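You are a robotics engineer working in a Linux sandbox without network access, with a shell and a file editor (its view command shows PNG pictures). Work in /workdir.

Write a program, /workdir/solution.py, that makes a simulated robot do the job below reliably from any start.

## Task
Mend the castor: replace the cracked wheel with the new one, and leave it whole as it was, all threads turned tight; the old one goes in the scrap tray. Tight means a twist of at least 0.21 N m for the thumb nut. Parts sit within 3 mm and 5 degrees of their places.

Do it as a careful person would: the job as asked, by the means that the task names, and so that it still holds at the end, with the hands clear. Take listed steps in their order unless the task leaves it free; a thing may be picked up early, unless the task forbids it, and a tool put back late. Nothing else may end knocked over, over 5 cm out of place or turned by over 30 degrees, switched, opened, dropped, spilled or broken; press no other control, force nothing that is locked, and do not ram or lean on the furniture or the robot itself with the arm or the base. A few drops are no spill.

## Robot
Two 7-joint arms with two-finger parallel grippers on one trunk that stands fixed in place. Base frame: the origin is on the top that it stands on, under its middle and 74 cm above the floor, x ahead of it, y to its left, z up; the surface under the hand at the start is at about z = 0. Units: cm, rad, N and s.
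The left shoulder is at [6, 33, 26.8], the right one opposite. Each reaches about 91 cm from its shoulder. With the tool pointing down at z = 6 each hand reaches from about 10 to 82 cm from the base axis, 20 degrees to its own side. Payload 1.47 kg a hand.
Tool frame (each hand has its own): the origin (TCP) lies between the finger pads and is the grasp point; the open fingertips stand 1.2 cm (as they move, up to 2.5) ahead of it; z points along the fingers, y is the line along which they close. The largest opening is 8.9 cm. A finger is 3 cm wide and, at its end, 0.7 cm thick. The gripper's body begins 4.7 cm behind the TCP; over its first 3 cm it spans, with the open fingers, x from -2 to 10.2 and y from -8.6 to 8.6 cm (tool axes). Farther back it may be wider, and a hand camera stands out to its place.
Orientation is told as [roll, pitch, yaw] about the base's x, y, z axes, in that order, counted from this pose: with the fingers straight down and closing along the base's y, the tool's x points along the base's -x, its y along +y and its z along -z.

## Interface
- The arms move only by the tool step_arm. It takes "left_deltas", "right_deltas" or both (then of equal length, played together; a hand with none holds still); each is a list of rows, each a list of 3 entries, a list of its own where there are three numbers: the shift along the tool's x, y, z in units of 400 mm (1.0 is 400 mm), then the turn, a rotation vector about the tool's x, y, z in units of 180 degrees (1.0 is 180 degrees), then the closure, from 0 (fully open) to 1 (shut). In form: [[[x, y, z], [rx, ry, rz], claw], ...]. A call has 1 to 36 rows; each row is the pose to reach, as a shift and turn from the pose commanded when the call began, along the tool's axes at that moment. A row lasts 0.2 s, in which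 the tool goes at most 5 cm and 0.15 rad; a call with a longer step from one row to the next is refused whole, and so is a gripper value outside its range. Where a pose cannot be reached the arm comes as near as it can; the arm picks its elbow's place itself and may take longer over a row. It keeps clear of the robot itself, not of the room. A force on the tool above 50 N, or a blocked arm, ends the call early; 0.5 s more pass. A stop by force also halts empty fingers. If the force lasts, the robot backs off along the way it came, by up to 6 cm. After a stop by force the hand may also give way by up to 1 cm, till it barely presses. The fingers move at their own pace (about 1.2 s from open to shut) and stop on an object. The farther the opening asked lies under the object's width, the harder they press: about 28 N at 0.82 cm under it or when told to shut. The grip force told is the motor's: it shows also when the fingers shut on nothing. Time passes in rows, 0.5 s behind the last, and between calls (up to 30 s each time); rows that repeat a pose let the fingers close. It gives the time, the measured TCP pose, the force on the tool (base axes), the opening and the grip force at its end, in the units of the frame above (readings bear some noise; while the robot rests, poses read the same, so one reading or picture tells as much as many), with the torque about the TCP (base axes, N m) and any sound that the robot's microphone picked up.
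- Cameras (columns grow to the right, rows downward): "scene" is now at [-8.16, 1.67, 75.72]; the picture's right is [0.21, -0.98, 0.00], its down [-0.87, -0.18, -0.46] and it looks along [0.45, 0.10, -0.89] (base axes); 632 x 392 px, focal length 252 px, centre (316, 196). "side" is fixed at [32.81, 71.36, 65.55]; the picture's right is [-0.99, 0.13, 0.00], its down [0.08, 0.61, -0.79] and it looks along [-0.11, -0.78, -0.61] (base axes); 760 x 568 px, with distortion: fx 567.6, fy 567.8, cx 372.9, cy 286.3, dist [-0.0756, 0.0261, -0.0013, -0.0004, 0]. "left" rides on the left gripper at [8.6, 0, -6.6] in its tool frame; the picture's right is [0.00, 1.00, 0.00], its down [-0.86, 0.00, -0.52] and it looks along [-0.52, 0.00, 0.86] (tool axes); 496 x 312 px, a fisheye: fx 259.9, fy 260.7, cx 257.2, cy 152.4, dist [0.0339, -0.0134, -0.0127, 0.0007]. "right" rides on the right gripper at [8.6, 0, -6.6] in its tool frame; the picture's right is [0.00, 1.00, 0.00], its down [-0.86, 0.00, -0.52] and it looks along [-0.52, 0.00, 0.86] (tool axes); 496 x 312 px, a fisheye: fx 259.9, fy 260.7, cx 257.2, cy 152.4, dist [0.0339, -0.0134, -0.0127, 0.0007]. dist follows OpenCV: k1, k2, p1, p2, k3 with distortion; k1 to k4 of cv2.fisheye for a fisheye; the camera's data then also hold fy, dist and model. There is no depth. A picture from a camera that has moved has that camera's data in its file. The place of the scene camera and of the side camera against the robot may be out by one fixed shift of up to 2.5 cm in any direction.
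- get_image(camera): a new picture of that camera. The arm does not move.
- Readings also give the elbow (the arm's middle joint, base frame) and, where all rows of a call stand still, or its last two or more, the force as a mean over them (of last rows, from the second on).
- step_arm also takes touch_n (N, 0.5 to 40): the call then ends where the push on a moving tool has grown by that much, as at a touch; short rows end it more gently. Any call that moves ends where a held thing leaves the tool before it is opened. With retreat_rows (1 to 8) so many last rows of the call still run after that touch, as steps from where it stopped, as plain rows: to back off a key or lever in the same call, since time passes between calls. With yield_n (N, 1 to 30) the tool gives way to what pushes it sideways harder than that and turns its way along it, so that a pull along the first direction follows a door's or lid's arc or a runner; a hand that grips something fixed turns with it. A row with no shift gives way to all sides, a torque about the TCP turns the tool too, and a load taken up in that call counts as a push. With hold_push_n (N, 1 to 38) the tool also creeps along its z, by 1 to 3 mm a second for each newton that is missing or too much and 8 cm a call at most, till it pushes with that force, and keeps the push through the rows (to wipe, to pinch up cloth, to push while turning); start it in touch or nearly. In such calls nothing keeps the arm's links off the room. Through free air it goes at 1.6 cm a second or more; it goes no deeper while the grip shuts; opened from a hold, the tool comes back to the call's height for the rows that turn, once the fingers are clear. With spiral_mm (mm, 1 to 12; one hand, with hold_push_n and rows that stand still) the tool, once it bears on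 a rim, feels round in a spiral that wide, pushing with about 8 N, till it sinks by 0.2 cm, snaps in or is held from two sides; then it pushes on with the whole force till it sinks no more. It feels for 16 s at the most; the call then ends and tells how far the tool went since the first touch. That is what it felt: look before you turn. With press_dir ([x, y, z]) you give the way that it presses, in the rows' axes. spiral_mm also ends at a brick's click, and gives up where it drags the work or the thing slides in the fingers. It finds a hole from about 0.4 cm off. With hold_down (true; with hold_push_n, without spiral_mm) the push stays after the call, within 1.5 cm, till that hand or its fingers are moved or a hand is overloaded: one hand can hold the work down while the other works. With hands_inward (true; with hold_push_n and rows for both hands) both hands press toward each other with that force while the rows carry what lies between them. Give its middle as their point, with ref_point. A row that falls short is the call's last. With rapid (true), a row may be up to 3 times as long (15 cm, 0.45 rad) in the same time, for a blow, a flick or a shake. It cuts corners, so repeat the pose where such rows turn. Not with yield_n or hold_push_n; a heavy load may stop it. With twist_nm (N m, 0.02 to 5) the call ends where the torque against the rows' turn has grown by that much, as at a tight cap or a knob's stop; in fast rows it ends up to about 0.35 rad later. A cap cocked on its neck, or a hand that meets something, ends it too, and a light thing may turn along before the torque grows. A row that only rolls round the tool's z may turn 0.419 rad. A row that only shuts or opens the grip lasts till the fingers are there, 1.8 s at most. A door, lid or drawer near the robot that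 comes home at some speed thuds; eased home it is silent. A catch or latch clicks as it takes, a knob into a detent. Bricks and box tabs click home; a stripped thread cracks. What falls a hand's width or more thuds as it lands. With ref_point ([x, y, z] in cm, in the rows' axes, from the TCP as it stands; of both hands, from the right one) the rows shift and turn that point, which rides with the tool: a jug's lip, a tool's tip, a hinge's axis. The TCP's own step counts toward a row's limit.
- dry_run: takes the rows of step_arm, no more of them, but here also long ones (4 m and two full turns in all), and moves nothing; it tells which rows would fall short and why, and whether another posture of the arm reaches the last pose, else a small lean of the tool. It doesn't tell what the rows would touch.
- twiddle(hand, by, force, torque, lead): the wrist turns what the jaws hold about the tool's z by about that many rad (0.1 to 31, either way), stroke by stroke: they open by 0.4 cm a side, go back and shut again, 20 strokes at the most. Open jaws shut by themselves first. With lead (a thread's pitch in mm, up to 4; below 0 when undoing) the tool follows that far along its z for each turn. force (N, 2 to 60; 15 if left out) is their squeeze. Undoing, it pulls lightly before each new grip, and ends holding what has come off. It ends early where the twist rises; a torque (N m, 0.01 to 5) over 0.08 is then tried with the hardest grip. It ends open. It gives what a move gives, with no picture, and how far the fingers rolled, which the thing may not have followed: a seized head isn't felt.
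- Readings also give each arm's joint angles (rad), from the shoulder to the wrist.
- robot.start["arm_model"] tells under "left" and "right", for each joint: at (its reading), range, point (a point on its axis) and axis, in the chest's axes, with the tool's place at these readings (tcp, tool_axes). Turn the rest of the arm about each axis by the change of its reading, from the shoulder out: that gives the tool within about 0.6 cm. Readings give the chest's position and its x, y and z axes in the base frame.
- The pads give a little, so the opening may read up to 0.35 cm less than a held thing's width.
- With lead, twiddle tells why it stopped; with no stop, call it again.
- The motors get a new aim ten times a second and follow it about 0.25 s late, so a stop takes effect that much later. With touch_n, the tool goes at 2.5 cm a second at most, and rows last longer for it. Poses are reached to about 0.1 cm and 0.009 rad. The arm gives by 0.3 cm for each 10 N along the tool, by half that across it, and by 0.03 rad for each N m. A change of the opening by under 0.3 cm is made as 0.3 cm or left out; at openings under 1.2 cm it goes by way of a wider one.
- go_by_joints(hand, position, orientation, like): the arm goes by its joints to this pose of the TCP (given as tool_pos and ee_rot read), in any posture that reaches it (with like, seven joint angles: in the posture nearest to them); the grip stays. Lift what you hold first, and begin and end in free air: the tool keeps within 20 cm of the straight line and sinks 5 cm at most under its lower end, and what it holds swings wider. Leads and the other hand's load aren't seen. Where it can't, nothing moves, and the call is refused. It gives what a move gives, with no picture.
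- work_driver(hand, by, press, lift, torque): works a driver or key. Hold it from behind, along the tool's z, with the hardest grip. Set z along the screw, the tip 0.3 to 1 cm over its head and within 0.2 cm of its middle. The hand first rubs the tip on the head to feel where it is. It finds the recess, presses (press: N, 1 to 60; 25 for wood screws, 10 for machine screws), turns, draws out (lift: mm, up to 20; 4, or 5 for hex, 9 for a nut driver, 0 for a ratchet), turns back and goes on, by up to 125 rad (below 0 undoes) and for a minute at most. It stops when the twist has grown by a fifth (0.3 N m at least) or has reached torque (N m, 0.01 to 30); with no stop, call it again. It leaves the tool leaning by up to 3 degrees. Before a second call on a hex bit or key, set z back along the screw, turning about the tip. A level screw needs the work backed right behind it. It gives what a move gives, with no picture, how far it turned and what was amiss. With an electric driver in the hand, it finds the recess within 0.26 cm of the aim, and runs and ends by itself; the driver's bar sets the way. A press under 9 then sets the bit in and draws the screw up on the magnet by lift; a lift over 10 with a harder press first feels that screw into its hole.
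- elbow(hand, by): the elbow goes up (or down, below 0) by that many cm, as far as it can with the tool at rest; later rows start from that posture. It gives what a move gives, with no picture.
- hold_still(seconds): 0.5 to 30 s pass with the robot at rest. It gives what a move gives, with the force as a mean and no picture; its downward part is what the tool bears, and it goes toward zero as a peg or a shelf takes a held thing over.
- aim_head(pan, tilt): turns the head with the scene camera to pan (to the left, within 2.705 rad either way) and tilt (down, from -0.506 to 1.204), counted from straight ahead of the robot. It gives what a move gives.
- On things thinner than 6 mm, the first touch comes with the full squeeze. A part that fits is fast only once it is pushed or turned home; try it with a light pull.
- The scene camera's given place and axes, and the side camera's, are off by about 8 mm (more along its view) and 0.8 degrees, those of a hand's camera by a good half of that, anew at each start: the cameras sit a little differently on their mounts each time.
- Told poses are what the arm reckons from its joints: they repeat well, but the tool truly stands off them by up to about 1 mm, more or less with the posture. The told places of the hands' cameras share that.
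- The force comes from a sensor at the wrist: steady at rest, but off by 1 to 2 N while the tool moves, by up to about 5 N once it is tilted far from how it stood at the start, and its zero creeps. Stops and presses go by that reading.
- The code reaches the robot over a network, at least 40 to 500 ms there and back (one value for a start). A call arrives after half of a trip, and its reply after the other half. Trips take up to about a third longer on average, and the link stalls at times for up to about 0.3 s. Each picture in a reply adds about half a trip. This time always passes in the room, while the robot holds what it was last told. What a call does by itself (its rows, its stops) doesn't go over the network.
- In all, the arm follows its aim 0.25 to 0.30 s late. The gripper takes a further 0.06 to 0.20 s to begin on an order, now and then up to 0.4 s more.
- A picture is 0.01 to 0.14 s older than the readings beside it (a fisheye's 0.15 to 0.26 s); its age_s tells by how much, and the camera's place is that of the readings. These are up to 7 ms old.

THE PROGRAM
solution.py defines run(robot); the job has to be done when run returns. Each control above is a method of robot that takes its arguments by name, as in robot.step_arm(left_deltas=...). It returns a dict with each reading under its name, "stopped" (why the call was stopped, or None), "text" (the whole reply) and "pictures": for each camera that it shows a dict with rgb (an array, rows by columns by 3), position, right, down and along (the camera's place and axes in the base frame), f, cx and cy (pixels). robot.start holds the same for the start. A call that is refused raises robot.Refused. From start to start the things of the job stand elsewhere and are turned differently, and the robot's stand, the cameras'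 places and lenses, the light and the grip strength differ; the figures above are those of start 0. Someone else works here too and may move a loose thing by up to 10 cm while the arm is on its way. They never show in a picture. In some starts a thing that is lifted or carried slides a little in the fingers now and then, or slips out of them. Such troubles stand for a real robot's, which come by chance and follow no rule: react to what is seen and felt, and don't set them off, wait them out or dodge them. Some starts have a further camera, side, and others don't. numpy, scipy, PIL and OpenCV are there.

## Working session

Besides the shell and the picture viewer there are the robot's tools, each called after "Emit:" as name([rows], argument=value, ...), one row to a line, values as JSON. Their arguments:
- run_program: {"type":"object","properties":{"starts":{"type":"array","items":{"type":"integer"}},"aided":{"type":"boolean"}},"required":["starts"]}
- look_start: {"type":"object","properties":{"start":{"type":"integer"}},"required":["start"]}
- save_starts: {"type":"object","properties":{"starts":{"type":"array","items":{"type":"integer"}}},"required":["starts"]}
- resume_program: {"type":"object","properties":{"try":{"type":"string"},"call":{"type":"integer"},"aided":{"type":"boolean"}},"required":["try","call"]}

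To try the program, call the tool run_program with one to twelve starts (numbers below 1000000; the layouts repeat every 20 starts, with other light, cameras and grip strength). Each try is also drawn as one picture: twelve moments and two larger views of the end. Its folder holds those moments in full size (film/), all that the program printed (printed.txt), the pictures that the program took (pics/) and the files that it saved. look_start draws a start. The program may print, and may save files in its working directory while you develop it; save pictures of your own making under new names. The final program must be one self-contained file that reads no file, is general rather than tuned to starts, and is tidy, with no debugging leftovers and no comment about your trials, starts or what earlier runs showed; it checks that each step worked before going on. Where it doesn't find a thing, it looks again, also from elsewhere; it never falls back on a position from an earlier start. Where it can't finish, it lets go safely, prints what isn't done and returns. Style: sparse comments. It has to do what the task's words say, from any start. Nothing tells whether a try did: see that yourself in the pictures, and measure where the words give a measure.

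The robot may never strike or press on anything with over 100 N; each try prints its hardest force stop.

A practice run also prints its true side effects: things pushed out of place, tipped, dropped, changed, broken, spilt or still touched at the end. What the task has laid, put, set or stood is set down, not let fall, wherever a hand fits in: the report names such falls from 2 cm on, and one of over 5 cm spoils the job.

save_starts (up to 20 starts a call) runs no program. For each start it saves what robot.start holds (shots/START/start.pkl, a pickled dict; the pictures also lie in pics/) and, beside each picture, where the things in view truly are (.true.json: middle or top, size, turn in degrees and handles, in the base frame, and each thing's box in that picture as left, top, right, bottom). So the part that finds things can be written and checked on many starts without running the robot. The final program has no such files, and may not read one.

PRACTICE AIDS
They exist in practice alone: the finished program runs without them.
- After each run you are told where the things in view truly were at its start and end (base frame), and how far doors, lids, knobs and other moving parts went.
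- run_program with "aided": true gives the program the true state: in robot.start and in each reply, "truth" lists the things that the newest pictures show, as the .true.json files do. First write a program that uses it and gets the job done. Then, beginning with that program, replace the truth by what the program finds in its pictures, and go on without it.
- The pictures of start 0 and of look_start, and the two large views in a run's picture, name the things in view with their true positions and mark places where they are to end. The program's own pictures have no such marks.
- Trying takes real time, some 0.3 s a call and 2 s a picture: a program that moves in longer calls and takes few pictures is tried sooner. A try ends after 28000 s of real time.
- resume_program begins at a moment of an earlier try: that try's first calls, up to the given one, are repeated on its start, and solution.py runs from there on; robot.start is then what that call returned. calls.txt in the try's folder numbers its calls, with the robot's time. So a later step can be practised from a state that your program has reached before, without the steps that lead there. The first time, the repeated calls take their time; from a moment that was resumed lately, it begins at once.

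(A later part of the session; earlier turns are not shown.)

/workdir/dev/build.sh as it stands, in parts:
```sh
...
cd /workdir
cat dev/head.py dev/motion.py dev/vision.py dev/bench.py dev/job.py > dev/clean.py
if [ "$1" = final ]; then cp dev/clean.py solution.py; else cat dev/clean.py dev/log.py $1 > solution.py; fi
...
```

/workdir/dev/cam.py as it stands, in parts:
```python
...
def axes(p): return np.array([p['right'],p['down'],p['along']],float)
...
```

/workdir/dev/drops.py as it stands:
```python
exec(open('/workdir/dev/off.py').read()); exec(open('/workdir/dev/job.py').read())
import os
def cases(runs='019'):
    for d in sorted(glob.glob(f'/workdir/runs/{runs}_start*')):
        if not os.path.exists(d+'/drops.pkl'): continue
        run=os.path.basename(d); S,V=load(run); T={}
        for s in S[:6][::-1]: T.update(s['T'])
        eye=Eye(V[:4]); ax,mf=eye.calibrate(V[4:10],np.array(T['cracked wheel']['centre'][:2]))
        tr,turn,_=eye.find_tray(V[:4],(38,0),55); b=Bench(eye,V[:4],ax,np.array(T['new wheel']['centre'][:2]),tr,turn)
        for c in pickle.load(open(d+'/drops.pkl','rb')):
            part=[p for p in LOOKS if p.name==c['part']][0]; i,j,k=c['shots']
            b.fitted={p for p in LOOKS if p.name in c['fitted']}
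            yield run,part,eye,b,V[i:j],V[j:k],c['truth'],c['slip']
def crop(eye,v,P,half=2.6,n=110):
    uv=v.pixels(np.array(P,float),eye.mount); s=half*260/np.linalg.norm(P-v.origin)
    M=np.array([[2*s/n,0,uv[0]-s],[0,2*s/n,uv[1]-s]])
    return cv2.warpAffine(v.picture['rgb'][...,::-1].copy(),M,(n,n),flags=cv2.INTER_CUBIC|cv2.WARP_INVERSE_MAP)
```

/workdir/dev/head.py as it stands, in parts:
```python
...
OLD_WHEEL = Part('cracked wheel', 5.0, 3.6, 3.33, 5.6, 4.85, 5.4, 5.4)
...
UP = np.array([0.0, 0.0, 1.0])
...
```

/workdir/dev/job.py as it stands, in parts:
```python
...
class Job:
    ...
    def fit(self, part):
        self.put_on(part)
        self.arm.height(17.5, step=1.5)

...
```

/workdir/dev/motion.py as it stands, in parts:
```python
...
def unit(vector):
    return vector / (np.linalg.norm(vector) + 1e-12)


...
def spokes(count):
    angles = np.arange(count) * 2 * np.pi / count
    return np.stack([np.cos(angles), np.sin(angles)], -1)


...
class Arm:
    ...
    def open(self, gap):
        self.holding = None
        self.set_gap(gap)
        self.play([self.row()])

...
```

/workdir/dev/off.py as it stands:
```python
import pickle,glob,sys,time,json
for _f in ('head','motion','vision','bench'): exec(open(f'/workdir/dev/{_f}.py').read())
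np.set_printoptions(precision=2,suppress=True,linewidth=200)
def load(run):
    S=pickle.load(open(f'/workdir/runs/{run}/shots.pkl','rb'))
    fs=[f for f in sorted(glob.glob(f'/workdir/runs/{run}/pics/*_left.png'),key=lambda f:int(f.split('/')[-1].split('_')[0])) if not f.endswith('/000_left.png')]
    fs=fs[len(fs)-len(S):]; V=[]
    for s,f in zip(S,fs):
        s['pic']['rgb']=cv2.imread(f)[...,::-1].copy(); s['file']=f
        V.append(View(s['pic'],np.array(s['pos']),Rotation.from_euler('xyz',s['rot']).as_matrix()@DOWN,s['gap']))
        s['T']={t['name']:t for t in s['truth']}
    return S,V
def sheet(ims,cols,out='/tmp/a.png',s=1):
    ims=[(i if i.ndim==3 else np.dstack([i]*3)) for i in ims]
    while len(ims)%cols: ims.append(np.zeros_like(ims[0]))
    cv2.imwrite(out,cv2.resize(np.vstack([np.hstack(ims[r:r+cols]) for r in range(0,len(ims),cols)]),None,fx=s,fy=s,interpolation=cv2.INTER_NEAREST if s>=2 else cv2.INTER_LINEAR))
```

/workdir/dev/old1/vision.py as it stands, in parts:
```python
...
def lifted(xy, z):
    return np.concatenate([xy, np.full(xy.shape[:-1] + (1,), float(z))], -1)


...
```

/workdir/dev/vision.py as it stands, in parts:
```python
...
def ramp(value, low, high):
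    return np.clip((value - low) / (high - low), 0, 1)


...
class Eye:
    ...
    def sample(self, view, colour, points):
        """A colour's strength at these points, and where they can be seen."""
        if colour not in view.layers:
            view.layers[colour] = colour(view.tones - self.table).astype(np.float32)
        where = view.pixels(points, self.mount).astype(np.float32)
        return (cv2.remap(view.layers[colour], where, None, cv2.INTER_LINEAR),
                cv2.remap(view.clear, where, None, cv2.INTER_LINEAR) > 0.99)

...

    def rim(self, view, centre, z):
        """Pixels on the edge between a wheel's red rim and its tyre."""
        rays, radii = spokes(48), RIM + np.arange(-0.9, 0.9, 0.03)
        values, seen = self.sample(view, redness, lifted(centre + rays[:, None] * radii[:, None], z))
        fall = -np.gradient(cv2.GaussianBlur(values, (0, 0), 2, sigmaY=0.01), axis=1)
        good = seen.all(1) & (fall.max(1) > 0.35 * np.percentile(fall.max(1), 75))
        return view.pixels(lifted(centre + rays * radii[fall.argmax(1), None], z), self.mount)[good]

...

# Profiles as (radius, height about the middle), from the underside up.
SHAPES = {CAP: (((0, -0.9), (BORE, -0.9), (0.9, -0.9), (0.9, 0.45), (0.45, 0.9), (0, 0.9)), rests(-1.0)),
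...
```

```bash
cd /workdir && cat > dev/moved.py <<'E'
import re,sys,glob,numpy as np
for d in sorted(sum((glob.glob(f'/workdir/runs/{r}_start*') for r in sys.argv[1:]),[])):
    P={}; 
    try: L=open(d+'/log.txt').read().split('\n')
    except: continue
    gap=9; pg=9
    for l in L:
        m=re.search(r' gap=(\S+)',l); c=re.search(r'\[(\d+)\]',l); pm=re.search(r' p=(\[.*?\])',l)
        if pm: pos=np.array(eval(pm[1]))
        for name,p in re.findall(r'T:([a-z ]+)(\[.*?\])',l):
            p=np.array(eval(p))
            if name in P and np.linalg.norm(p-P[name])>1.5 and abs(p[2]-P[name][2])<0.15 and np.linalg.norm(pos[:2]-p[:2])>1.5 and p[2]<14 and (p[2]<2.3 or name=='leaflet'):
                print(d.split('/')[-1],c[1],name,P[name],'->',p,'hand',pos.round(0))
            P[name]=p
E
python3 dev/moved.py 015 016 018 026 | head -20; grep -n "^[#!]\{1,4\} \(pick\|retrieve\|grab\|set_down\|take_off\|slide_on\)" runs/026_start3/log.txt | cut -c1-90 | tr '\n' ';'
```

```text
015_start4 72 axle cap [27.3 -9.9  0.9] -> [ 24.2 -19.1   0.9] hand [ 27. -10.  13.]
015_start4 205 leaflet [59.3 -2.4 13.3] -> [62.8 -2.8 13.3] hand [ 64. -12.  23.]
018_start10 189 thumb nut [ 28.1 -22.    0.8] -> [ 35.4 -16.8   0.8] hand [ 28. -22.   3.]
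018_start17 265 axle cap [ 22.1 -13.    0.9] -> [ 22.6 -20.8   0.9] hand [ 22. -13.   8.]
018_start6 154 new wheel [ 36.8 -16.5   1.8] -> [ 36.3 -13.9   1.8] hand [35. -6.  8.]
026_start3 161 new wheel [ 31.2 -38.5   1.8] -> [ 38.6 -34.2   1.8] hand [ 31. -38.   5.]
39:#### take_off cap;69:### set_down cap [ 28. -22.];80:#### take_off nut;178:### set_down nut [52.  5.];189:#### take_off guard;202:### set_down guard [61. 11.];217:#### take_off cracked wheel;227:### set_down cracked wheel [33.2 24.8] 0.40;319:#### set_down new wheel [61. 26.];346:#### slide_on new wheel;386:#### slide_on guard;423:#### slide_on nut;
```

```bash
cd /workdir && for d in runs/01[03456]_* runs/018_* runs/026_*; do [ -f $d/log.txt ] && grep -A3 "left the tool" $d/log.txt | grep -v "^[#!=]" | python3 -c "
import sys,re
t=sys.stdin.read()
for blk in re.split(r'(?m)^--\n',t):
    m=re.search(r'\[(\d+)\] t=(\d+) n=(\d+) p=(\[.*?\]).*left the tool',blk)
    if m: print('$(basename $d)',m[1],'t',m[2],[round(v) for v in eval(m[4])],re.findall(r'T:([a-z ]+\[.*?\]t\d+)',blk)[-1:])
"; done
```

```text
014_start0 217 t 441 [50, 17, 11] ['thumb nut[50.1, 17.3, 0.8]t0']
015_start0 117 t 220 [45, 11, 23] ['thumb nut[43.8, 9.0, 0.8]t0']
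015_start0 135 t 244 [47, 13, 18] ['thumb nut[45.5, 11.3, 0.8]t0']
015_start0 184 t 336 [33, -5, 13] ['cracked wheel[32.9, -4.9, 7.2]t0']
015_start4 48 t 78 [33, -8, 17] ['axle cap[27.3, -10.0, 0.9]t90']
015_start4 72 t 107 [27, -10, 13] ['axle cap[23.4, -19.2, 0.9]t90']
015_start4 176 t 287 [33, 10, 17] ['thumb nut[32.9, 10.1, 11.6]t0']
018_start13 133 t 225 [46, 12, 4] ['thread guard[43.8, 9.0, 0.5]t0']
018_start6 154 t 280 [35, -6, 8] ['new wheel[36.3, -13.9, 1.8]t0']
018_start9 199 t 411 [28, -2, 15] ['thumb nut[31.0, 1.9, 2.2]t90']
026_start9 199 t 405 [33, -5, 17] ['thumb nut[18.2, -12.0, 0.8]t180']
026_start9 323 t 635 [25, -22, 5] ['thumb nut[24.8, -16.3, 0.8]t180']
```

Emit:
run_program(starts=[20,21,22,25,27,28,30,31,32,35,37,39], aided=true)

```text
start 20: the program ran to its end; ended at 703 s after 372 calls; force stops 0; side effects: none; picture: runs/027_start20/film.png
truly, at the start (base frame, cm): new wheel middle [30.7, -20.9, 1.8], turned 149.0 degrees; thread guard middle [32.9, -4.9, 9.6], turned -90.0 degrees; thumb nut middle [32.9, -4.9, 10.9], turned -90.0 degrees; axle cap middle [32.9, -4.9, 12.8], turned -90.0 degrees; cracked wheel middle [32.9, -4.9, 7.2], turned -90.0 degrees; castor scrap top [32.9, 25.1, 0.4], turned -90.0 degrees; leaflet middle [55.0, -25.1, 13.3], turned -80.0 degrees; scrap tray middle [32.9, 25.1, 2.0], turned -90.0 degrees
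truly, at the end (base frame, cm): new wheel middle [32.9, -4.9, 7.2], turned 101.0 degrees; thread guard middle [32.9, -5.0, 9.6], turned 180.0 degrees; thumb nut middle [32.9, -4.9, 10.9], turned 178.0 degrees; axle cap middle [32.9, -4.9, 12.8], turned -123.0 degrees; cracked wheel middle [32.9, 25.1, 2.2], turned -85.0 degrees; castor scrap top [32.9, 25.1, 0.4], turned -90.0 degrees; leaflet middle [55.0, -25.1, 13.3], turned -80.0 degrees; scrap tray middle [32.9, 25.1, 2.0], turned -90.0 degrees
The castor is mended.

start 21: the program ran to its end; ended at 654 s after 322 calls; force stops 0; side effects: none; picture: runs/027_start21/film.png
truly, at the start (base frame, cm): new wheel middle [42.8, -22.9, 1.8], turned -162.0 degrees; thread guard middle [32.9, -4.9, 9.6], turned -90.0 degrees; thumb nut middle [32.9, -4.9, 10.9], turned -90.0 degrees; axle cap middle [32.9, -4.9, 12.8], turned -90.0 degrees; cracked wheel middle [32.9, -4.9, 7.2], turned -90.0 degrees; castor scrap top [32.9, 25.1, 0.4], turned -90.0 degrees; leaflet middle [62.4, -17.5, 13.3], turned -90.0 degrees; scrap tray middle [32.9, 25.1, 2.0], turned -90.0 degrees
truly, at the end (base frame, cm): new wheel middle [32.9, -4.9, 7.2], turned -109.0 degrees; thread guard middle [32.9, -4.9, 9.6], turned -124.0 degrees; thumb nut middle [32.9, -4.9, 10.9], turned -19.0 degrees; axle cap middle [32.9, -4.9, 12.8], turned -79.0 degrees; cracked wheel middle [32.8, 24.7, 2.2], turned -86.0 degrees; castor scrap top [32.9, 25.1, 0.4], turned -90.0 degrees; leaflet middle [62.4, -17.5, 13.3], turned -90.0 degrees; scrap tray middle [32.9, 25.1, 2.0], turned -90.0 degrees
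The castor is mended.

start 22: the program ran to its end; ended at 624 s after 300 calls; force stops 0; side effects: none; picture: runs/027_start22/film.png
truly, at the start (base frame, cm): new wheel middle [33.2, -20.5, 1.8], turned -167.0 degrees; thread guard middle [27.9, -4.9, 9.6], turned -90.0 degrees; thumb nut middle [27.9, -4.9, 10.9], turned -90.0 degrees; axle cap middle [27.9, -4.9, 12.8], turned -90.0 degrees; cracked wheel middle [27.9, -4.9, 7.2], turned -90.0 degrees; castor scrap top [27.9, 25.1, 0.4], turned -90.0 degrees; leaflet middle [56.4, -15.3, 13.3], turned -96.0 degrees; scrap tray middle [27.9, 25.1, 2.0], turned -90.0 degrees
truly, at the end (base frame, cm): new wheel middle [27.9, -4.9, 7.2], turned -118.0 degrees; thread guard middle [27.9, -4.9, 9.6], turned -147.0 degrees; thumb nut middle [27.9, -4.9, 10.9], turned -30.0 degrees; axle cap middle [27.9, -4.9, 12.8], turned -132.0 degrees; cracked wheel middle [28.0, 24.8, 2.2], turned -140.0 degrees; castor scrap top [27.9, 25.1, 0.4], turned -90.0 degrees; leaflet middle [56.4, -15.3, 13.3], turned -96.0 degrees; scrap tray middle [27.9, 25.1, 2.0], turned -90.0 degrees
The castor is mended.

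start 25: the program ran to its end; ended at 368 s after 194 calls; force stops 0; side effects: none; picture: runs/027_start25/film.png
truly, at the start (base frame, cm): new wheel middle [12.0, -14.4, 1.8], turned 117.0 degrees; thread guard middle [27.9, -4.9, 9.6], turned -90.0 degrees; thumb nut middle [27.9, -4.9, 10.9], turned -90.0 degrees; axle cap middle [27.9, -4.9, 12.8], turned -90.0 degrees; cracked wheel middle [27.9, -4.9, 7.2], turned -90.0 degrees; castor scrap top [27.9, 25.1, 0.4], turned -90.0 degrees; leaflet middle [50.2, -22.9, 13.3], turned -92.0 degrees; scrap tray middle [27.9, 25.1, 2.0], turned -90.0 degrees
truly, at the end (base frame, cm): new wheel middle [12.0, -14.4, 1.8], turned 117.0 degrees; thread guard middle [52.0, 29.0, 0.5], turned -92.0 degrees; thumb nut middle [45.9, 17.0, 0.8], turned 11.0 degrees; axle cap middle [24.9, -22.1, 0.9], turned -86.0 degrees; cracked wheel middle [28.4, 13.3, 5.0], turned -78.0 degrees; castor scrap top [28.0, 25.6, 0.4], turned -89.0 degrees; leaflet middle [50.2, -22.9, 13.3], turned -92.0 degrees
Stopped: the cracked wheel is not to be found. Not done: put the cracked wheel in the tray; fit the new wheel; fit the guard; tighten the nut; press on the cap.

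start 27: the program ran to its end; ended at 647 s after 373 calls; force stops 0; side effects: none; picture: runs/027_start27/film.png
truly, at the start (base frame, cm): new wheel middle [16.1, -6.6, 1.8], turned 82.0 degrees; thread guard middle [27.9, 5.1, 9.6], turned -90.0 degrees; thumb nut middle [27.9, 5.1, 10.9], turned -90.0 degrees; axle cap middle [27.9, 5.1, 12.8], turned -90.0 degrees; cracked wheel middle [27.9, 5.1, 7.2], turned -90.0 degrees; castor scrap top [27.9, 35.1, 0.4], turned -90.0 degrees; leaflet middle [51.1, -5.3, 13.3], turned -90.0 degrees; scrap tray middle [27.9, 35.1, 2.0], turned -90.0 degrees
truly, at the end (base frame, cm): new wheel middle [27.9, 5.2, 7.2], turned 38.0 degrees; thread guard middle [27.9, 5.1, 9.6], turned -157.0 degrees; thumb nut middle [27.9, 5.1, 10.9], turned -129.0 degrees; axle cap middle [27.9, 5.1, 12.8], turned -89.0 degrees; cracked wheel middle [28.4, 35.1, 2.2], turned -54.0 degrees; castor scrap top [27.9, 35.1, 0.4], turned -90.0 degrees; leaflet middle [51.1, -5.3, 13.3], turned -90.0 degrees; scrap tray middle [27.9, 35.1, 2.0], turned -90.0 degrees
The castor is mended.

start 28: the program ran to its end; ended at 674 s after 378 calls; force stops 0; side effects: none; picture: runs/027_start28/film.png
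truly, at the start (base frame, cm): new wheel middle [30.6, -24.9, 1.8], turned 114.0 degrees; thread guard middle [32.9, -4.9, 9.6], turned -90.0 degrees; thumb nut middle [32.9, -4.9, 10.9], turned -90.0 degrees; axle cap middle [32.9, -4.9, 12.8], turned -90.0 degrees; cracked wheel middle [32.9, -4.9, 7.2], turned -90.0 degrees; castor scrap top [32.9, 25.1, 0.4], turned -90.0 degrees; leaflet middle [58.7, -6.4, 13.3], turned -88.0 degrees; scrap tray middle [32.9, 25.1, 2.0], turned -90.0 degrees
truly, at the end (base frame, cm): new wheel middle [32.9, -4.8, 7.2], turned 123.0 degrees; thread guard middle [32.9, -4.9, 9.6], turned -146.0 degrees; thumb nut middle [32.9, -4.9, 10.9], turned 48.0 degrees; axle cap middle [32.9, -4.9, 12.8], turned -78.0 degrees; cracked wheel middle [32.9, 24.9, 2.2], turned -89.0 degrees; castor scrap top [32.9, 25.1, 0.4], turned -90.0 degrees; leaflet middle [58.7, -6.4, 13.3], turned -88.0 degrees; scrap tray middle [32.9, 25.1, 2.0], turned -90.0 degrees
The castor is mended.

start 30: the program ran to its end; ended at 813 s after 396 calls; force stops 0; side effects: none; picture: runs/027_start30/film.png
truly, at the start (base frame, cm): new wheel middle [32.4, -10.3, 1.8], turned 144.0 degrees; thread guard middle [27.9, 5.1, 9.6], turned -90.0 degrees; thumb nut middle [27.9, 5.1, 10.9], turned -90.0 degrees; axle cap middle [27.9, 5.1, 12.8], turned -90.0 degrees; cracked wheel middle [27.9, 5.1, 7.2], turned -90.0 degrees; castor scrap top [27.9, 35.1, 0.4], turned -90.0 degrees; scrap tray middle [27.9, 35.1, 2.0], turned -90.0 degrees; leaflet middle [53.2, -7.7, 13.3], turned -86.0 degrees
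truly, at the end (base frame, cm): new wheel middle [27.9, 5.2, 7.2], turned 140.0 degrees; thread guard middle [27.9, 5.1, 9.6], turned -157.0 degrees; thumb nut middle [27.9, 5.1, 10.9], turned 166.0 degrees; axle cap middle [27.9, 5.1, 12.8], turned -124.0 degrees; cracked wheel middle [28.1, 34.7, 2.2], turned -91.0 degrees; castor scrap top [27.9, 35.1, 0.4], turned -90.0 degrees; leaflet middle [53.2, -7.7, 13.3], turned -86.0 degrees; scrap tray middle [27.9, 35.1, 2.0], turned -90.0 degrees
The castor is mended.

start 31: the program ran to its end; ended at 703 s after 365 calls; force stops 0; side effects: none; picture: runs/027_start31/film.png
truly, at the start (base frame, cm): new wheel middle [21.4, -26.7, 1.8], turned 51.0 degrees; thread guard middle [27.9, -9.9, 9.6], turned -90.0 degrees; thumb nut middle [27.9, -9.9, 10.9], turned -90.0 degrees; axle cap middle [27.9, -9.9, 12.8], turned -90.0 degrees; cracked wheel middle [27.9, -9.9, 7.2], turned -90.0 degrees; castor scrap top [27.9, 20.1, 0.4], turned -90.0 degrees; leaflet middle [55.5, -27.0, 13.3], turned -91.0 degrees; scrap tray middle [27.9, 20.1, 2.0], turned -90.0 degrees
truly, at the end (base frame, cm): new wheel middle [27.9, -9.8, 7.2], turned -14.0 degrees; thread guard middle [27.9, -9.9, 9.6], turned -145.0 degrees; thumb nut middle [27.9, -9.9, 10.9], turned -110.0 degrees; axle cap middle [27.9, -9.9, 12.8], turned -84.0 degrees; cracked wheel middle [28.7, 19.6, 2.2], turned -91.0 degrees; castor scrap top [27.9, 20.1, 0.4], turned -90.0 degrees; leaflet middle [55.5, -27.0, 13.3], turned -91.0 degrees; scrap tray middle [27.9, 20.1, 2.0], turned -90.0 degrees
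The castor is mended.

start 32: the program ran to its end; ended at 582 s after 314 calls; force stops 0; side effects: none; picture: runs/027_start32/film.png
truly, at the start (base frame, cm): new wheel middle [28.1, -27.6, 1.8], turned 8.0 degrees; thread guard middle [22.9, -4.9, 9.6], turned -90.0 degrees; thumb nut middle [22.9, -4.9, 10.9], turned -90.0 degrees; axle cap middle [22.9, -4.9, 12.8], turned -90.0 degrees; cracked wheel middle [22.9, -4.9, 7.2], turned -90.0 degrees; castor scrap top [22.9, 25.1, 0.4], turned -90.0 degrees; leaflet middle [52.2, -21.2, 13.3], turned -94.0 degrees; scrap tray middle [22.9, 25.1, 2.0], turned -90.0 degrees
truly, at the end (base frame, cm): new wheel middle [22.9, -4.9, 7.2], turned 22.0 degrees; thread guard middle [22.9, -4.9, 9.6], turned -145.0 degrees; thumb nut middle [22.9, -4.9, 10.9], turned -41.0 degrees; axle cap middle [22.9, -4.9, 12.8], turned -134.0 degrees; cracked wheel middle [22.8, 24.7, 2.2], turned -95.0 degrees; castor scrap top [22.9, 25.1, 0.4], turned -90.0 degrees; leaflet middle [52.2, -21.2, 13.3], turned -94.0 degrees; scrap tray middle [22.9, 25.1, 2.0], turned -90.0 degrees
The castor is mended.

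start 35: the program ran to its end; ended at 622 s after 326 calls; force stops 0; side effects: none; picture: runs/027_start35/film.png
truly, at the start (base frame, cm): new wheel middle [20.7, -32.1, 1.8], turned 143.0 degrees; thread guard middle [27.9, 0.1, 9.6], turned -90.0 degrees; thumb nut middle [27.9, 0.1, 10.9], turned -90.0 degrees; axle cap middle [27.9, 0.1, 12.8], turned -90.0 degrees; cracked wheel middle [27.9, 0.1, 7.2], turned -90.0 degrees; castor scrap top [27.9, 30.1, 0.4], turned -90.0 degrees; leaflet middle [55.7, -6.0, 13.3], turned -88.0 degrees; scrap tray middle [27.9, 30.1, 2.0], turned -90.0 degrees
truly, at the end (base frame, cm): new wheel middle [27.9, 0.1, 7.2], turned 73.0 degrees; thread guard middle [27.9, 0.1, 9.6], turned -158.0 degrees; thumb nut middle [27.9, 0.1, 10.9], turned -23.0 degrees; axle cap middle [27.9, 0.1, 12.8], turned -79.0 degrees; cracked wheel middle [28.1, 30.0, 2.2], turned -87.0 degrees; castor scrap top [27.9, 30.1, 0.4], turned -90.0 degrees; leaflet middle [55.7, -6.0, 13.3], turned -88.0 degrees; scrap tray middle [27.9, 30.1, 2.0], turned -90.0 degrees
The castor is mended.

start 37: the program ran to its end; ended at 626 s after 297 calls; force stops 0; side effects: none; picture: runs/027_start37/film.png
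truly, at the start (base frame, cm): new wheel middle [27.7, -23.5, 1.8], turned -149.0 degrees; thread guard middle [32.9, 0.1, 9.6], turned -90.0 degrees; thumb nut middle [32.9, 0.1, 10.9], turned -90.0 degrees; axle cap middle [32.9, 0.1, 12.8], turned -90.0 degrees; cracked wheel middle [32.9, 0.1, 7.2], turned -90.0 degrees; castor scrap top [32.9, 30.1, 0.4], turned -90.0 degrees; scrap tray middle [32.9, 30.1, 2.0], turned -90.0 degrees; leaflet middle [58.0, -17.0, 13.3], turned -89.0 degrees
truly, at the end (base frame, cm): new wheel middle [32.9, 0.2, 7.2], turned 174.0 degrees; thread guard middle [32.9, 0.1, 9.6], turned -106.0 degrees; thumb nut middle [32.9, 0.1, 10.9], turned -23.0 degrees; axle cap middle [32.9, 0.1, 12.8], turned -123.0 degrees; cracked wheel middle [32.8, 29.9, 2.2], turned -90.0 degrees; castor scrap top [32.9, 30.1, 0.4], turned -90.0 degrees; leaflet middle [58.0, -17.0, 13.3], turned -89.0 degrees; scrap tray middle [32.9, 30.1, 2.0], turned -90.0 degrees
The castor is mended.

start 39: the program ran to its end; ended at 838 s after 456 calls; force stops 0; side effects: none; picture: runs/027_start39/film.png
truly, at the start (base frame, cm): new wheel middle [28.4, -5.8, 1.8], turned -103.0 degrees; thread guard middle [22.9, 10.1, 9.6], turned -90.0 degrees; thumb nut middle [22.9, 10.1, 10.9], turned -90.0 degrees; axle cap middle [22.9, 10.1, 12.8], turned -90.0 degrees; cracked wheel middle [22.9, 10.1, 7.2], turned -90.0 degrees; castor scrap top [22.9, 40.1, 0.4], turned -90.0 degrees; leaflet middle [49.4, -2.5, 13.3], turned -84.0 degrees; scrap tray middle [22.9, 40.1, 2.0], turned -90.0 degrees
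truly, at the end (base frame, cm): new wheel middle [22.9, 10.1, 7.2], turned -98.0 degrees; thread guard middle [23.0, 10.1, 9.6], turned -162.0 degrees; thumb nut middle [22.9, 10.1, 10.9], turned 31.0 degrees; axle cap middle [22.9, 10.1, 12.8], turned 123.0 degrees; cracked wheel middle [23.3, 39.6, 2.2], turned -95.0 degrees; castor scrap top [22.9, 40.1, 0.4], turned -90.0 degrees; leaflet middle [49.4, -2.5, 13.3], turned -84.0 degrees; scrap tray middle [22.9, 40.1, 2.0], turned -90.0 degrees
The castor is mended.
```

```bash
cd /workdir; cat > dev/ev.sh <<'E'
#!/bin/sh
for d in /workdir/runs/$1_start*; do echo "== $(basename $d): $(tail -1 $d/printed.txt | cut -c1-50) spirals $(grep -c spiral_mm $d/log.txt) resets $(grep -c go_by_joints $d/calls.txt)"; grep "left the tool\|^!\|REFUSED\|out of reach, appr\|thud\|crack\b\|Error\|leant" $d/log.txt | grep -v "^!!.*left the fingers" | sed -e 's/ r=\[[^]]*\]//' -e 's/; the commanded pose[^T]*/ /' -e 's/ Mz=[^ ]*//' -e 's/ j7=.* ez=[^ ]*//' -e 's/ F=\[[^]]*\]//' -e 's/stopped in row [0-9]* (left hand)//' | uniq | cut -c1-${2:-200}; done
E
dev/ev.sh 027; python3 dev/moved.py 027
```

```text
== 027_start20: The castor is mended. spirals 2 resets 2
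  [199] t=417 n=15 p=[42.16, 10.67, 10.33] gap=0.0  : the held thing left the tool T:thumb nut[45.5, 11.2, 0.8]t0y-70.0
== 027_start21: The castor is mended. spirals 1 resets 2
== 027_start22: The castor is mended. spirals 0 resets 2
== 027_start25: Stopped: the cracked wheel is not to be found. Not spirals 0 resets 2
  [134] t=269 n=13 p=[27.98, 18.81, 11.0] gap=0.0  : the held thing left the tool T:cracked wheel[28.4, 13.3, 5.0]t50y-78.0 T:scrap tray[28.0, 25.6, 2.0]t0y-89.0
!!!!! locate Trouble('the cracked wheel is not to be found')
!!!! retrieve Trouble('the cracked wheel is not to be found')
!!! take Trouble('the cracked wheel is not to be found')
!! carry Trouble('the cracked wheel is not to be found')
! scrap Trouble('the cracked wheel is not to be found')
== 027_start27: The castor is mended. spirals 0 resets 2
!!!!!! pick Astray('the cap is not as it was left')
!!!!! take Astray('the cap is not as it was left')
== 027_start28: The castor is mended. spirals 3 resets 2
  [127] t=212 n=9 p=[25.27, -11.46, 9.31] gap=0.0  heard: thud | : the held thing left the tool T:thumb nut[13.7, -4.6, 1.3]t46y51.0
== 027_start30: The castor is mended. spirals 2 resets 2
  [128] t=245 n=17 p=[19.0, -10.11, 4.39] gap=0.0 {'touch_n': 2.5} : the held thing left the tool T:thumb nut[18.2, -11.7, 0.8]t0y-172.0
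  [197] t=375 n=22 p=[27.96, 5.16, 12.51] gap=0.75 {'touch_n': 12} : the held thing left the tool 
== 027_start31: The castor is mended. spirals 1 resets 2
!!!!!! pick Astray('the cap is not as it was left')
!!!!! take Astray('the cap is not as it was left')
== 027_start32: The castor is mended. spirals 1 resets 2
== 027_start35: The castor is mended. spirals 1 resets 2
== 027_start37: The castor is mended. spirals 1 resets 2
== 027_start39: The castor is mended. spirals 1 resets 2
!!!!! pick Astray('the nut is not as it was left')
!!!! take Astray('the nut is not as it was left')
027_start20 199 thumb nut [52.  10.9  0.8] -> [45.5 11.2  0.8] hand [42. 11. 10.]
027_start27 293 axle cap [ 28.  -13.    0.9] -> [ 21.8 -16.    0.9] hand [ 28. -13.   3.]
027_start31 281 axle cap [45.9  8.   0.9] -> [51.9  7.5  0.9] hand [46.  8.  3.]
027_start39 214 thumb nut [43.  41.   0.8] -> [49.1 44.5  0.8] hand [43. 41.  3.]
```

View /workdir/runs/027_start25/film.png

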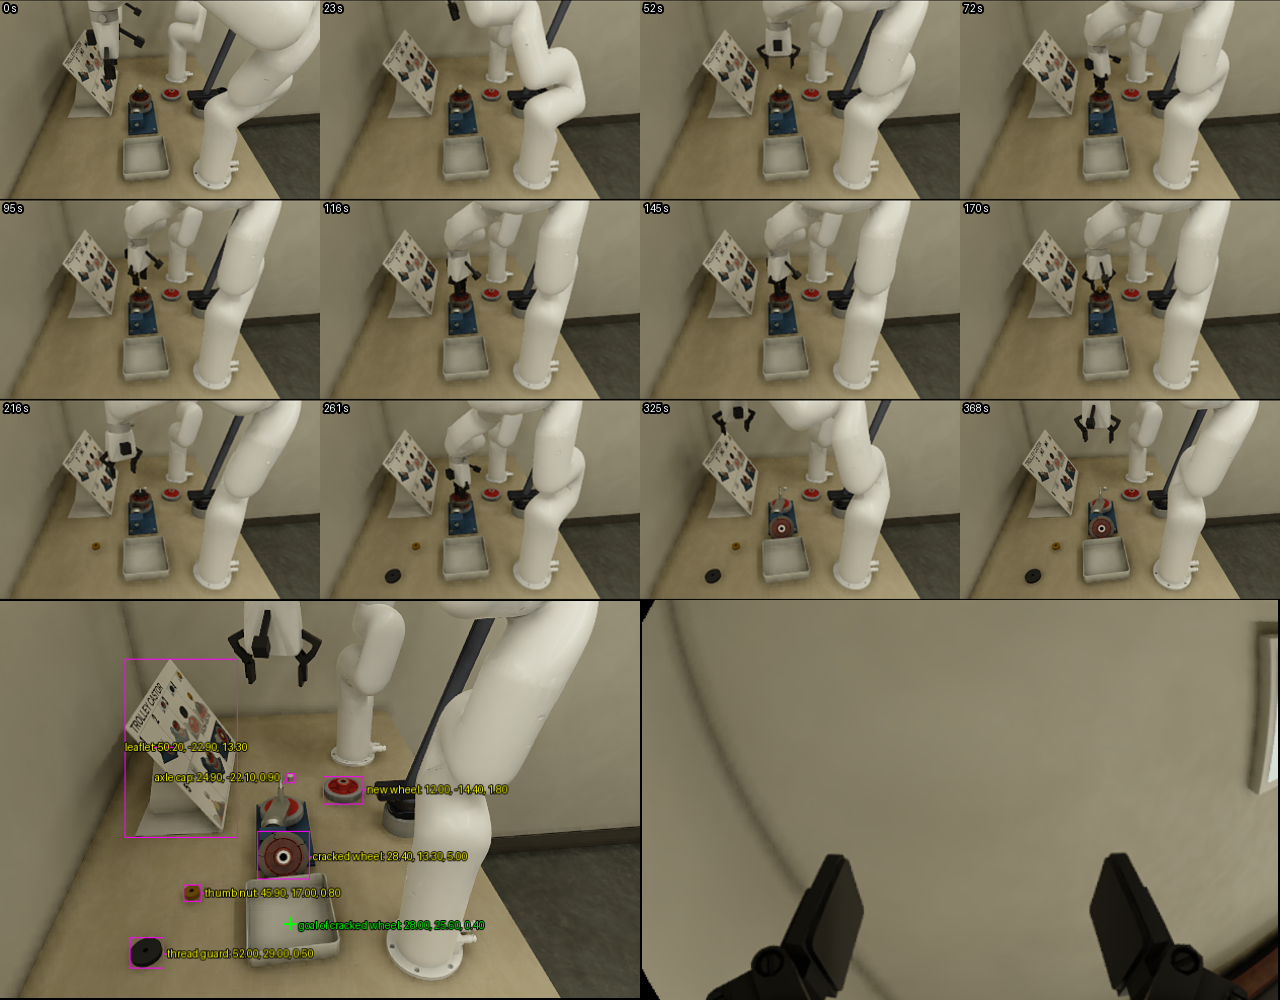

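```bash
cd /workdir && cat > /tmp/w1.py <<'E'
exec(open('/workdir/dev/drops.py').read())
ims=[]
for run, part, eye, b, far, near, t, slip in cases('019'):
    if part is OLD_WHEEL and t:
        P=np.array(t['centre']); print(run,(P-np.r_[b.axle,0]).round(1),t['tilt'],(slip-np.r_[b.axle,0]).round(0))
        if t['tilt']>5:
            row=[crop(eye,v,P,7,200) for v in near[:4]]; cv2.putText(row[0],f"{run[9:]} t{t['tilt']}",(2,12),0,0.45,(0,0,255),1); ims+=row
sheet(ims,4)
E
python3 /tmp/w1.py
```

```text
019_start1 [-4.5 22.3  2.3] 156 [ 0. 16. 13.]
019_start12 [-11.4  12.4  -2. ] 180 [ 0. 13. 13.]
019_start18 [-2.6 10.9  6. ] 63 [ 0. 12. 13.]
019_start2 [ 0.4 22.2  5.8] 0 [ 0. 24. 13.]
019_start3 [-0.1  0.   7.2] 0 [-3.  2. 19.]
019_start5 [-2.9 11.2  5.9] 58 [ 0. 12. 13.]
019_start8 [-0.   0.   7.2] 0 [-0.  0. 15.]
```

View /tmp/a.png

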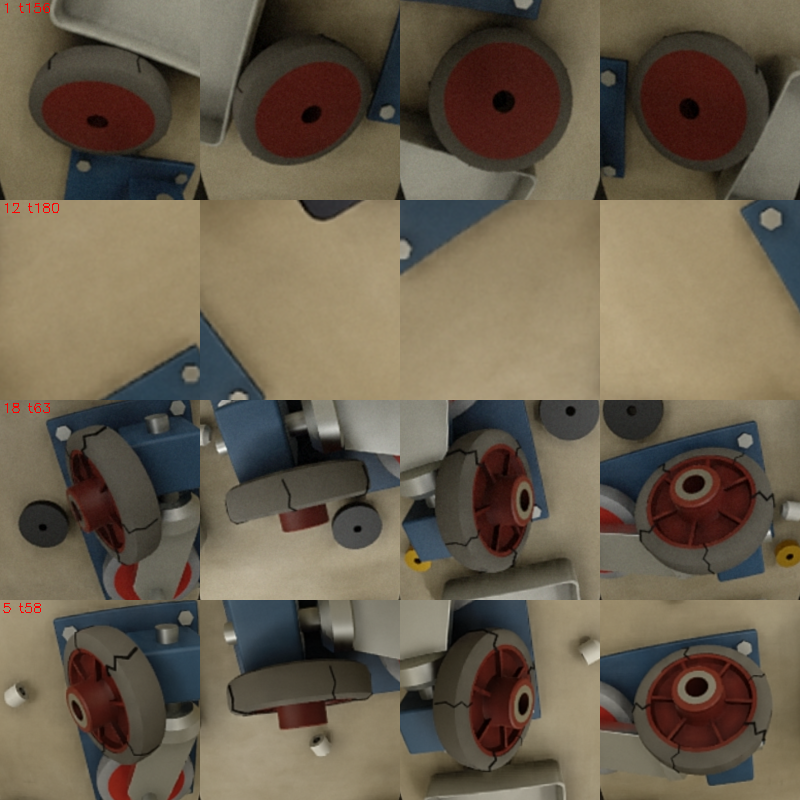

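```bash
cd /workdir && python3 - <<'E'
p='dev/vision.py'; s=open(p).read()
s=s.replace('''    def rim(self''','''    def wheel_fits(self, views, centres, axes):
        """How well the red in the views fits a wheel at each of these middles, with its hub along these axes."""
        across = np.cross(axes, [0.6, 0.64, 0.48])
        across /= np.linalg.norm(across, axis=1, keepdims=True)
        circles = spokes(12) @ np.stack([across, np.cross(axes, across)], 1)
        fits = np.zeros(len(axes))
        for view in views:
            rays = view.origin - centres
            facing = (rays * axes).sum(1) / np.linalg.norm(rays, axis=1)
            for side, rings in WHEEL_FACES.items():
                for radius, z, weight in rings:
                    values, seen = self.sample(view, red, (centres + z * axes)[:, None] + radius * circles)
                    fits += weight * ramp(side * facing, 0.1, 0.5) * ((values - 0.4) * seen).mean(1) / len(views)
        return fits

    def find_wheel(self, views, near):
        """The middle and the axis of a wheel that lies any way near a point, and a score."""
        random, best = np.random.default_rng(0), []
        for side in np.vstack([UP, -UP, lifted(spokes(5), 0)]):
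            elite, spread = np.r_[near, 5 * side][None], 2.0
            for _ in range(12):
                trials = elite[random.integers(len(elite), size=400)] + random.normal(0, spread, (400, 6))
                trials[:, 3:] *= 5 / np.linalg.norm(trials[:, 3:], axis=1, keepdims=True)
                fits = self.wheel_fits(views, trials[:, :3], trials[:, 3:] / 5)
                elite, spread = trials[np.argsort(fits)[-12:]], 0.74 * spread
            best.append((elite.mean(0)[:3], unit(elite.mean(0)[3:]), float(fits.max())))
        return max(best, key=lambda fit: fit[2])

    def rim(self''')
s=s.replace('''# Profiles as''','''# Rings as (radius, height about the middle, weight of red on it), for the hub's side and the underside.
WHEEL_FACES = {1: ((0.85, 1.8, -0.3), (2.4, 0.4, 0.4), (3.65, 0.4, 0.7), (4.2, 0.5, -0.7)),
               -1: ((0.85, -1.8, 0.2), (2.4, -1.8, 0.4), (3.65, -1.8, 0.7), (4.2, -1.8, -0.7))}
# Profiles as''')
open(p,'w').write(s)
E
cat > /tmp/w2.py <<'E'
exec(open('/workdir/dev/drops.py').read())
rng=np.random.default_rng(1)
for run, part, eye, b, far, near, t, slip in cases('019'):
    if part is OLD_WHEEL and t:
        P=np.array(t['centre'])
        for k in range(3):
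            t0=time.time(); c,a,s=eye.find_wheel(near,P+rng.normal(0,1.5,3))
            print(run[9:],t['tilt'],(c-P).round(2),f'{np.degrees(np.arccos(a[2])):.0f} {np.degrees(np.arctan2(a[1],a[0])):.0f} {s:.2f} {time.time()-t0:.1f}s',end=' | ')
        c,a,s=eye.find_wheel(far,P+1); print('far',(c-P).round(1),f'{np.degrees(np.arccos(a[2])):.0f} {s:.2f}', 'decoy %.2f'%eye.find_wheel(far,np.r_[b.axle,4])[2])
E
python3 /tmp/w2.py
```

```text
1 156 [ 0.07 -0.06  0.09] 157 80 1.06 1.1s | 1 156 [ 0.06 -0.08  0.11] 156 81 1.06 1.1s | 1 156 [ 0.08 -0.09  0.09] 157 81 1.06 1.2s | far [ 0.1 -0.1  0.1] 156 1.06 decoy 0.42
12 180 [ 6.7  -6.94 -0.06] 112 151 0.01 1.1s | 12 180 [-8.48  4.1  -0.67] 111 -35 0.01 1.1s | 12 180 [10.04 -2.21 -3.55] 111 150 0.01 1.0s | far [-3.3 -1.8  5.6] 87 0.06 decoy 0.52
18 63 [ 1.22 -0.01 -0.75] 116 1 0.61 1.2s | 18 63 [ 1.22 -0.02 -0.74] 116 1 0.61 1.1s | 18 63 [ 1.23 -0.04 -0.74] 117 1 0.61 1.1s | far [ 1.2 -0.  -0.6] 117 0.57 decoy 0.59
2 0 [ 0.12 -0.1   0.02] 1 124 1.04 1.1s | 2 0 [ 0.11 -0.11  0.  ] 2 111 1.04 1.1s | 2 0 [ 0.11 -0.1   0.01] 2 113 1.04 1.1s | far [ 0.1 -0.1 -0.1] 1 1.06 decoy 0.31
3 0 [ 0.05  0.   -0.23] 3 156 0.92 1.2s | 3 0 [ 0.06  0.   -0.22] 4 160 0.92 1.2s | 3 0 [ 0.05  0.01 -0.22] 4 159 0.92 1.2s | far [ 0.2 -0.  -0.2] 3 1.05 decoy 1.05
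5 58 [ 1.13  0.   -0.73] 123 0 0.71 1.2s | 5 58 [ 1.13  0.03 -0.73] 123 0 0.71 1.1s | 5 58 [ 1.13  0.03 -0.72] 123 0 0.71 1.1s | far [ 1.1 -0.1 -0.9] 122 0.71 decoy 0.54
8 0 [ 0.1  -0.08 -0.12] 1 -158 0.96 1.1s | 8 0 [ 0.07 -0.08 -0.18] 1 -147 0.96 1.1s | 8 0 [ 0.05 -0.08 -0.2 ] 1 -167 0.96 1.1s | far [ 0.1  0.  -0.1] 6 1.06 decoy 1.06
```

```bash
cd /workdir/dev; ls; cat build.sh; wc -l *.py; cat head.py
```

```text
base.py
bench.py
benches.py
build.sh
cam.py
clean.py
col1.py
drops.py
ev.sh
ex1.py
ex10.py
ex11.py
ex12.py
ex13.py
ex14.py
ex15.py
ex16.py
ex2.py
ex3.py
ex4.py
ex5.py
ex6.py
ex7.py
ex8.py
ex9.py
head.py
held.py
job.py
log.py
mont.py
motion.py
moved.py
off.py
old1
old2
vision.py
#!/bin/sh
cd /workdir
cat dev/head.py dev/motion.py dev/vision.py dev/bench.py dev/job.py > dev/clean.py
if [ "$1" = final ]; then cp dev/clean.py solution.py; else cat dev/clean.py dev/log.py $1 > solution.py; fi
python3 -m py_compile solution.py && wc -l solution.py
    64 base.py
   120 bench.py
    14 benches.py
    24 cam.py
  1205 clean.py
    47 col1.py
    17 drops.py
    20 ex1.py
    21 ex10.py
    19 ex11.py
    17 ex12.py
     9 ex13.py
    25 ex14.py
    25 ex15.py
    13 ex16.py
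    21 ex2.py
    17 ex3.py
    27 ex4.py
    36 ex5.py
    40 ex6.py
    10 ex7.py
    40 ex8.py
    31 ex9.py
    41 head.py
    15 held.py
   553 job.py
    61 log.py
    11 mont.py
   233 motion.py
    14 moved.py
    16 off.py
   289 vision.py
  3095 total
"""Mends the castor with the left arm and its hand camera. Lengths are in cm."""
from dataclasses import dataclass

import cv2
import numpy as np
from scipy.ndimage import binary_opening, distance_transform_edt, label, map_coordinates, maximum_filter1d
from scipy.optimize import least_squares
from scipy.spatial.transform import Rotation


@dataclass(frozen=True)
class Part:
    name: str
    radius: float
    height: float
    width: float    # between the fingers
    opening: float  # of the fingers on their way to it
    grip: float     # TCP height over its underside
    seat: float     # height of its underside on the axle
    lands: float    # the same where it comes to rest when slid on


CAP = Part('cap', 0.9, 1.8, 1.8, 4.4, 2.8, 11.9, 12.05)
NUT = Part('nut', 1.5, 1.6, 2.87, 5.0, 2.8, 10.1, 10.85)
GUARD = Part('guard', 2.5, 1.0, 4.98, 7.1, 2.47, 9.1, 9.1)
OLD_WHEEL = Part('cracked wheel', 5.0, 3.6, 3.33, 5.6, 4.85, 5.4, 5.4)
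WHEEL = Part('new wheel', 5.0, 3.6, 3.33, 5.6, 4.85, 5.4, 5.4)
RIM, RIM_HEIGHT, TYRE_HEIGHT = 3.92, 2.2, 2.4
STUD_TOP, PITCH, BORE = 13.0, 0.125, 0.4
TRAY, TRAY_HEIGHT, TRAY_FLOOR = np.array([(-8.0, -7.5), (8.0, 7.5)]), 4.0, 0.4
PLATE, PLATE_HEIGHT, BOLTS = np.array([(-6.0, -6.0), (16.3, 6.0)]), 0.9, np.array([10.1, 4.95])
FORK, FORK_HEIGHT = np.array([(2.0, -5.2), (15.6, 1.0)]), 7.3
TALL = 27.0
TIGHT = 0.32

UP = np.array([0.0, 0.0, 1.0])
DOWN = np.diag([-1.0, 1.0, -1.0])
SHOULDER = np.array([6.0, 33.0])
HOME, HOME_JOINTS = np.array([34.0, 25.0, 38.0, 2.863, 0.0]), [0.28, -0.6, 0.0, 2.12, 0.0, 1.6, 0.0]
FULL_GAP = 8.87
WRIST_LIMIT = 2.85
```

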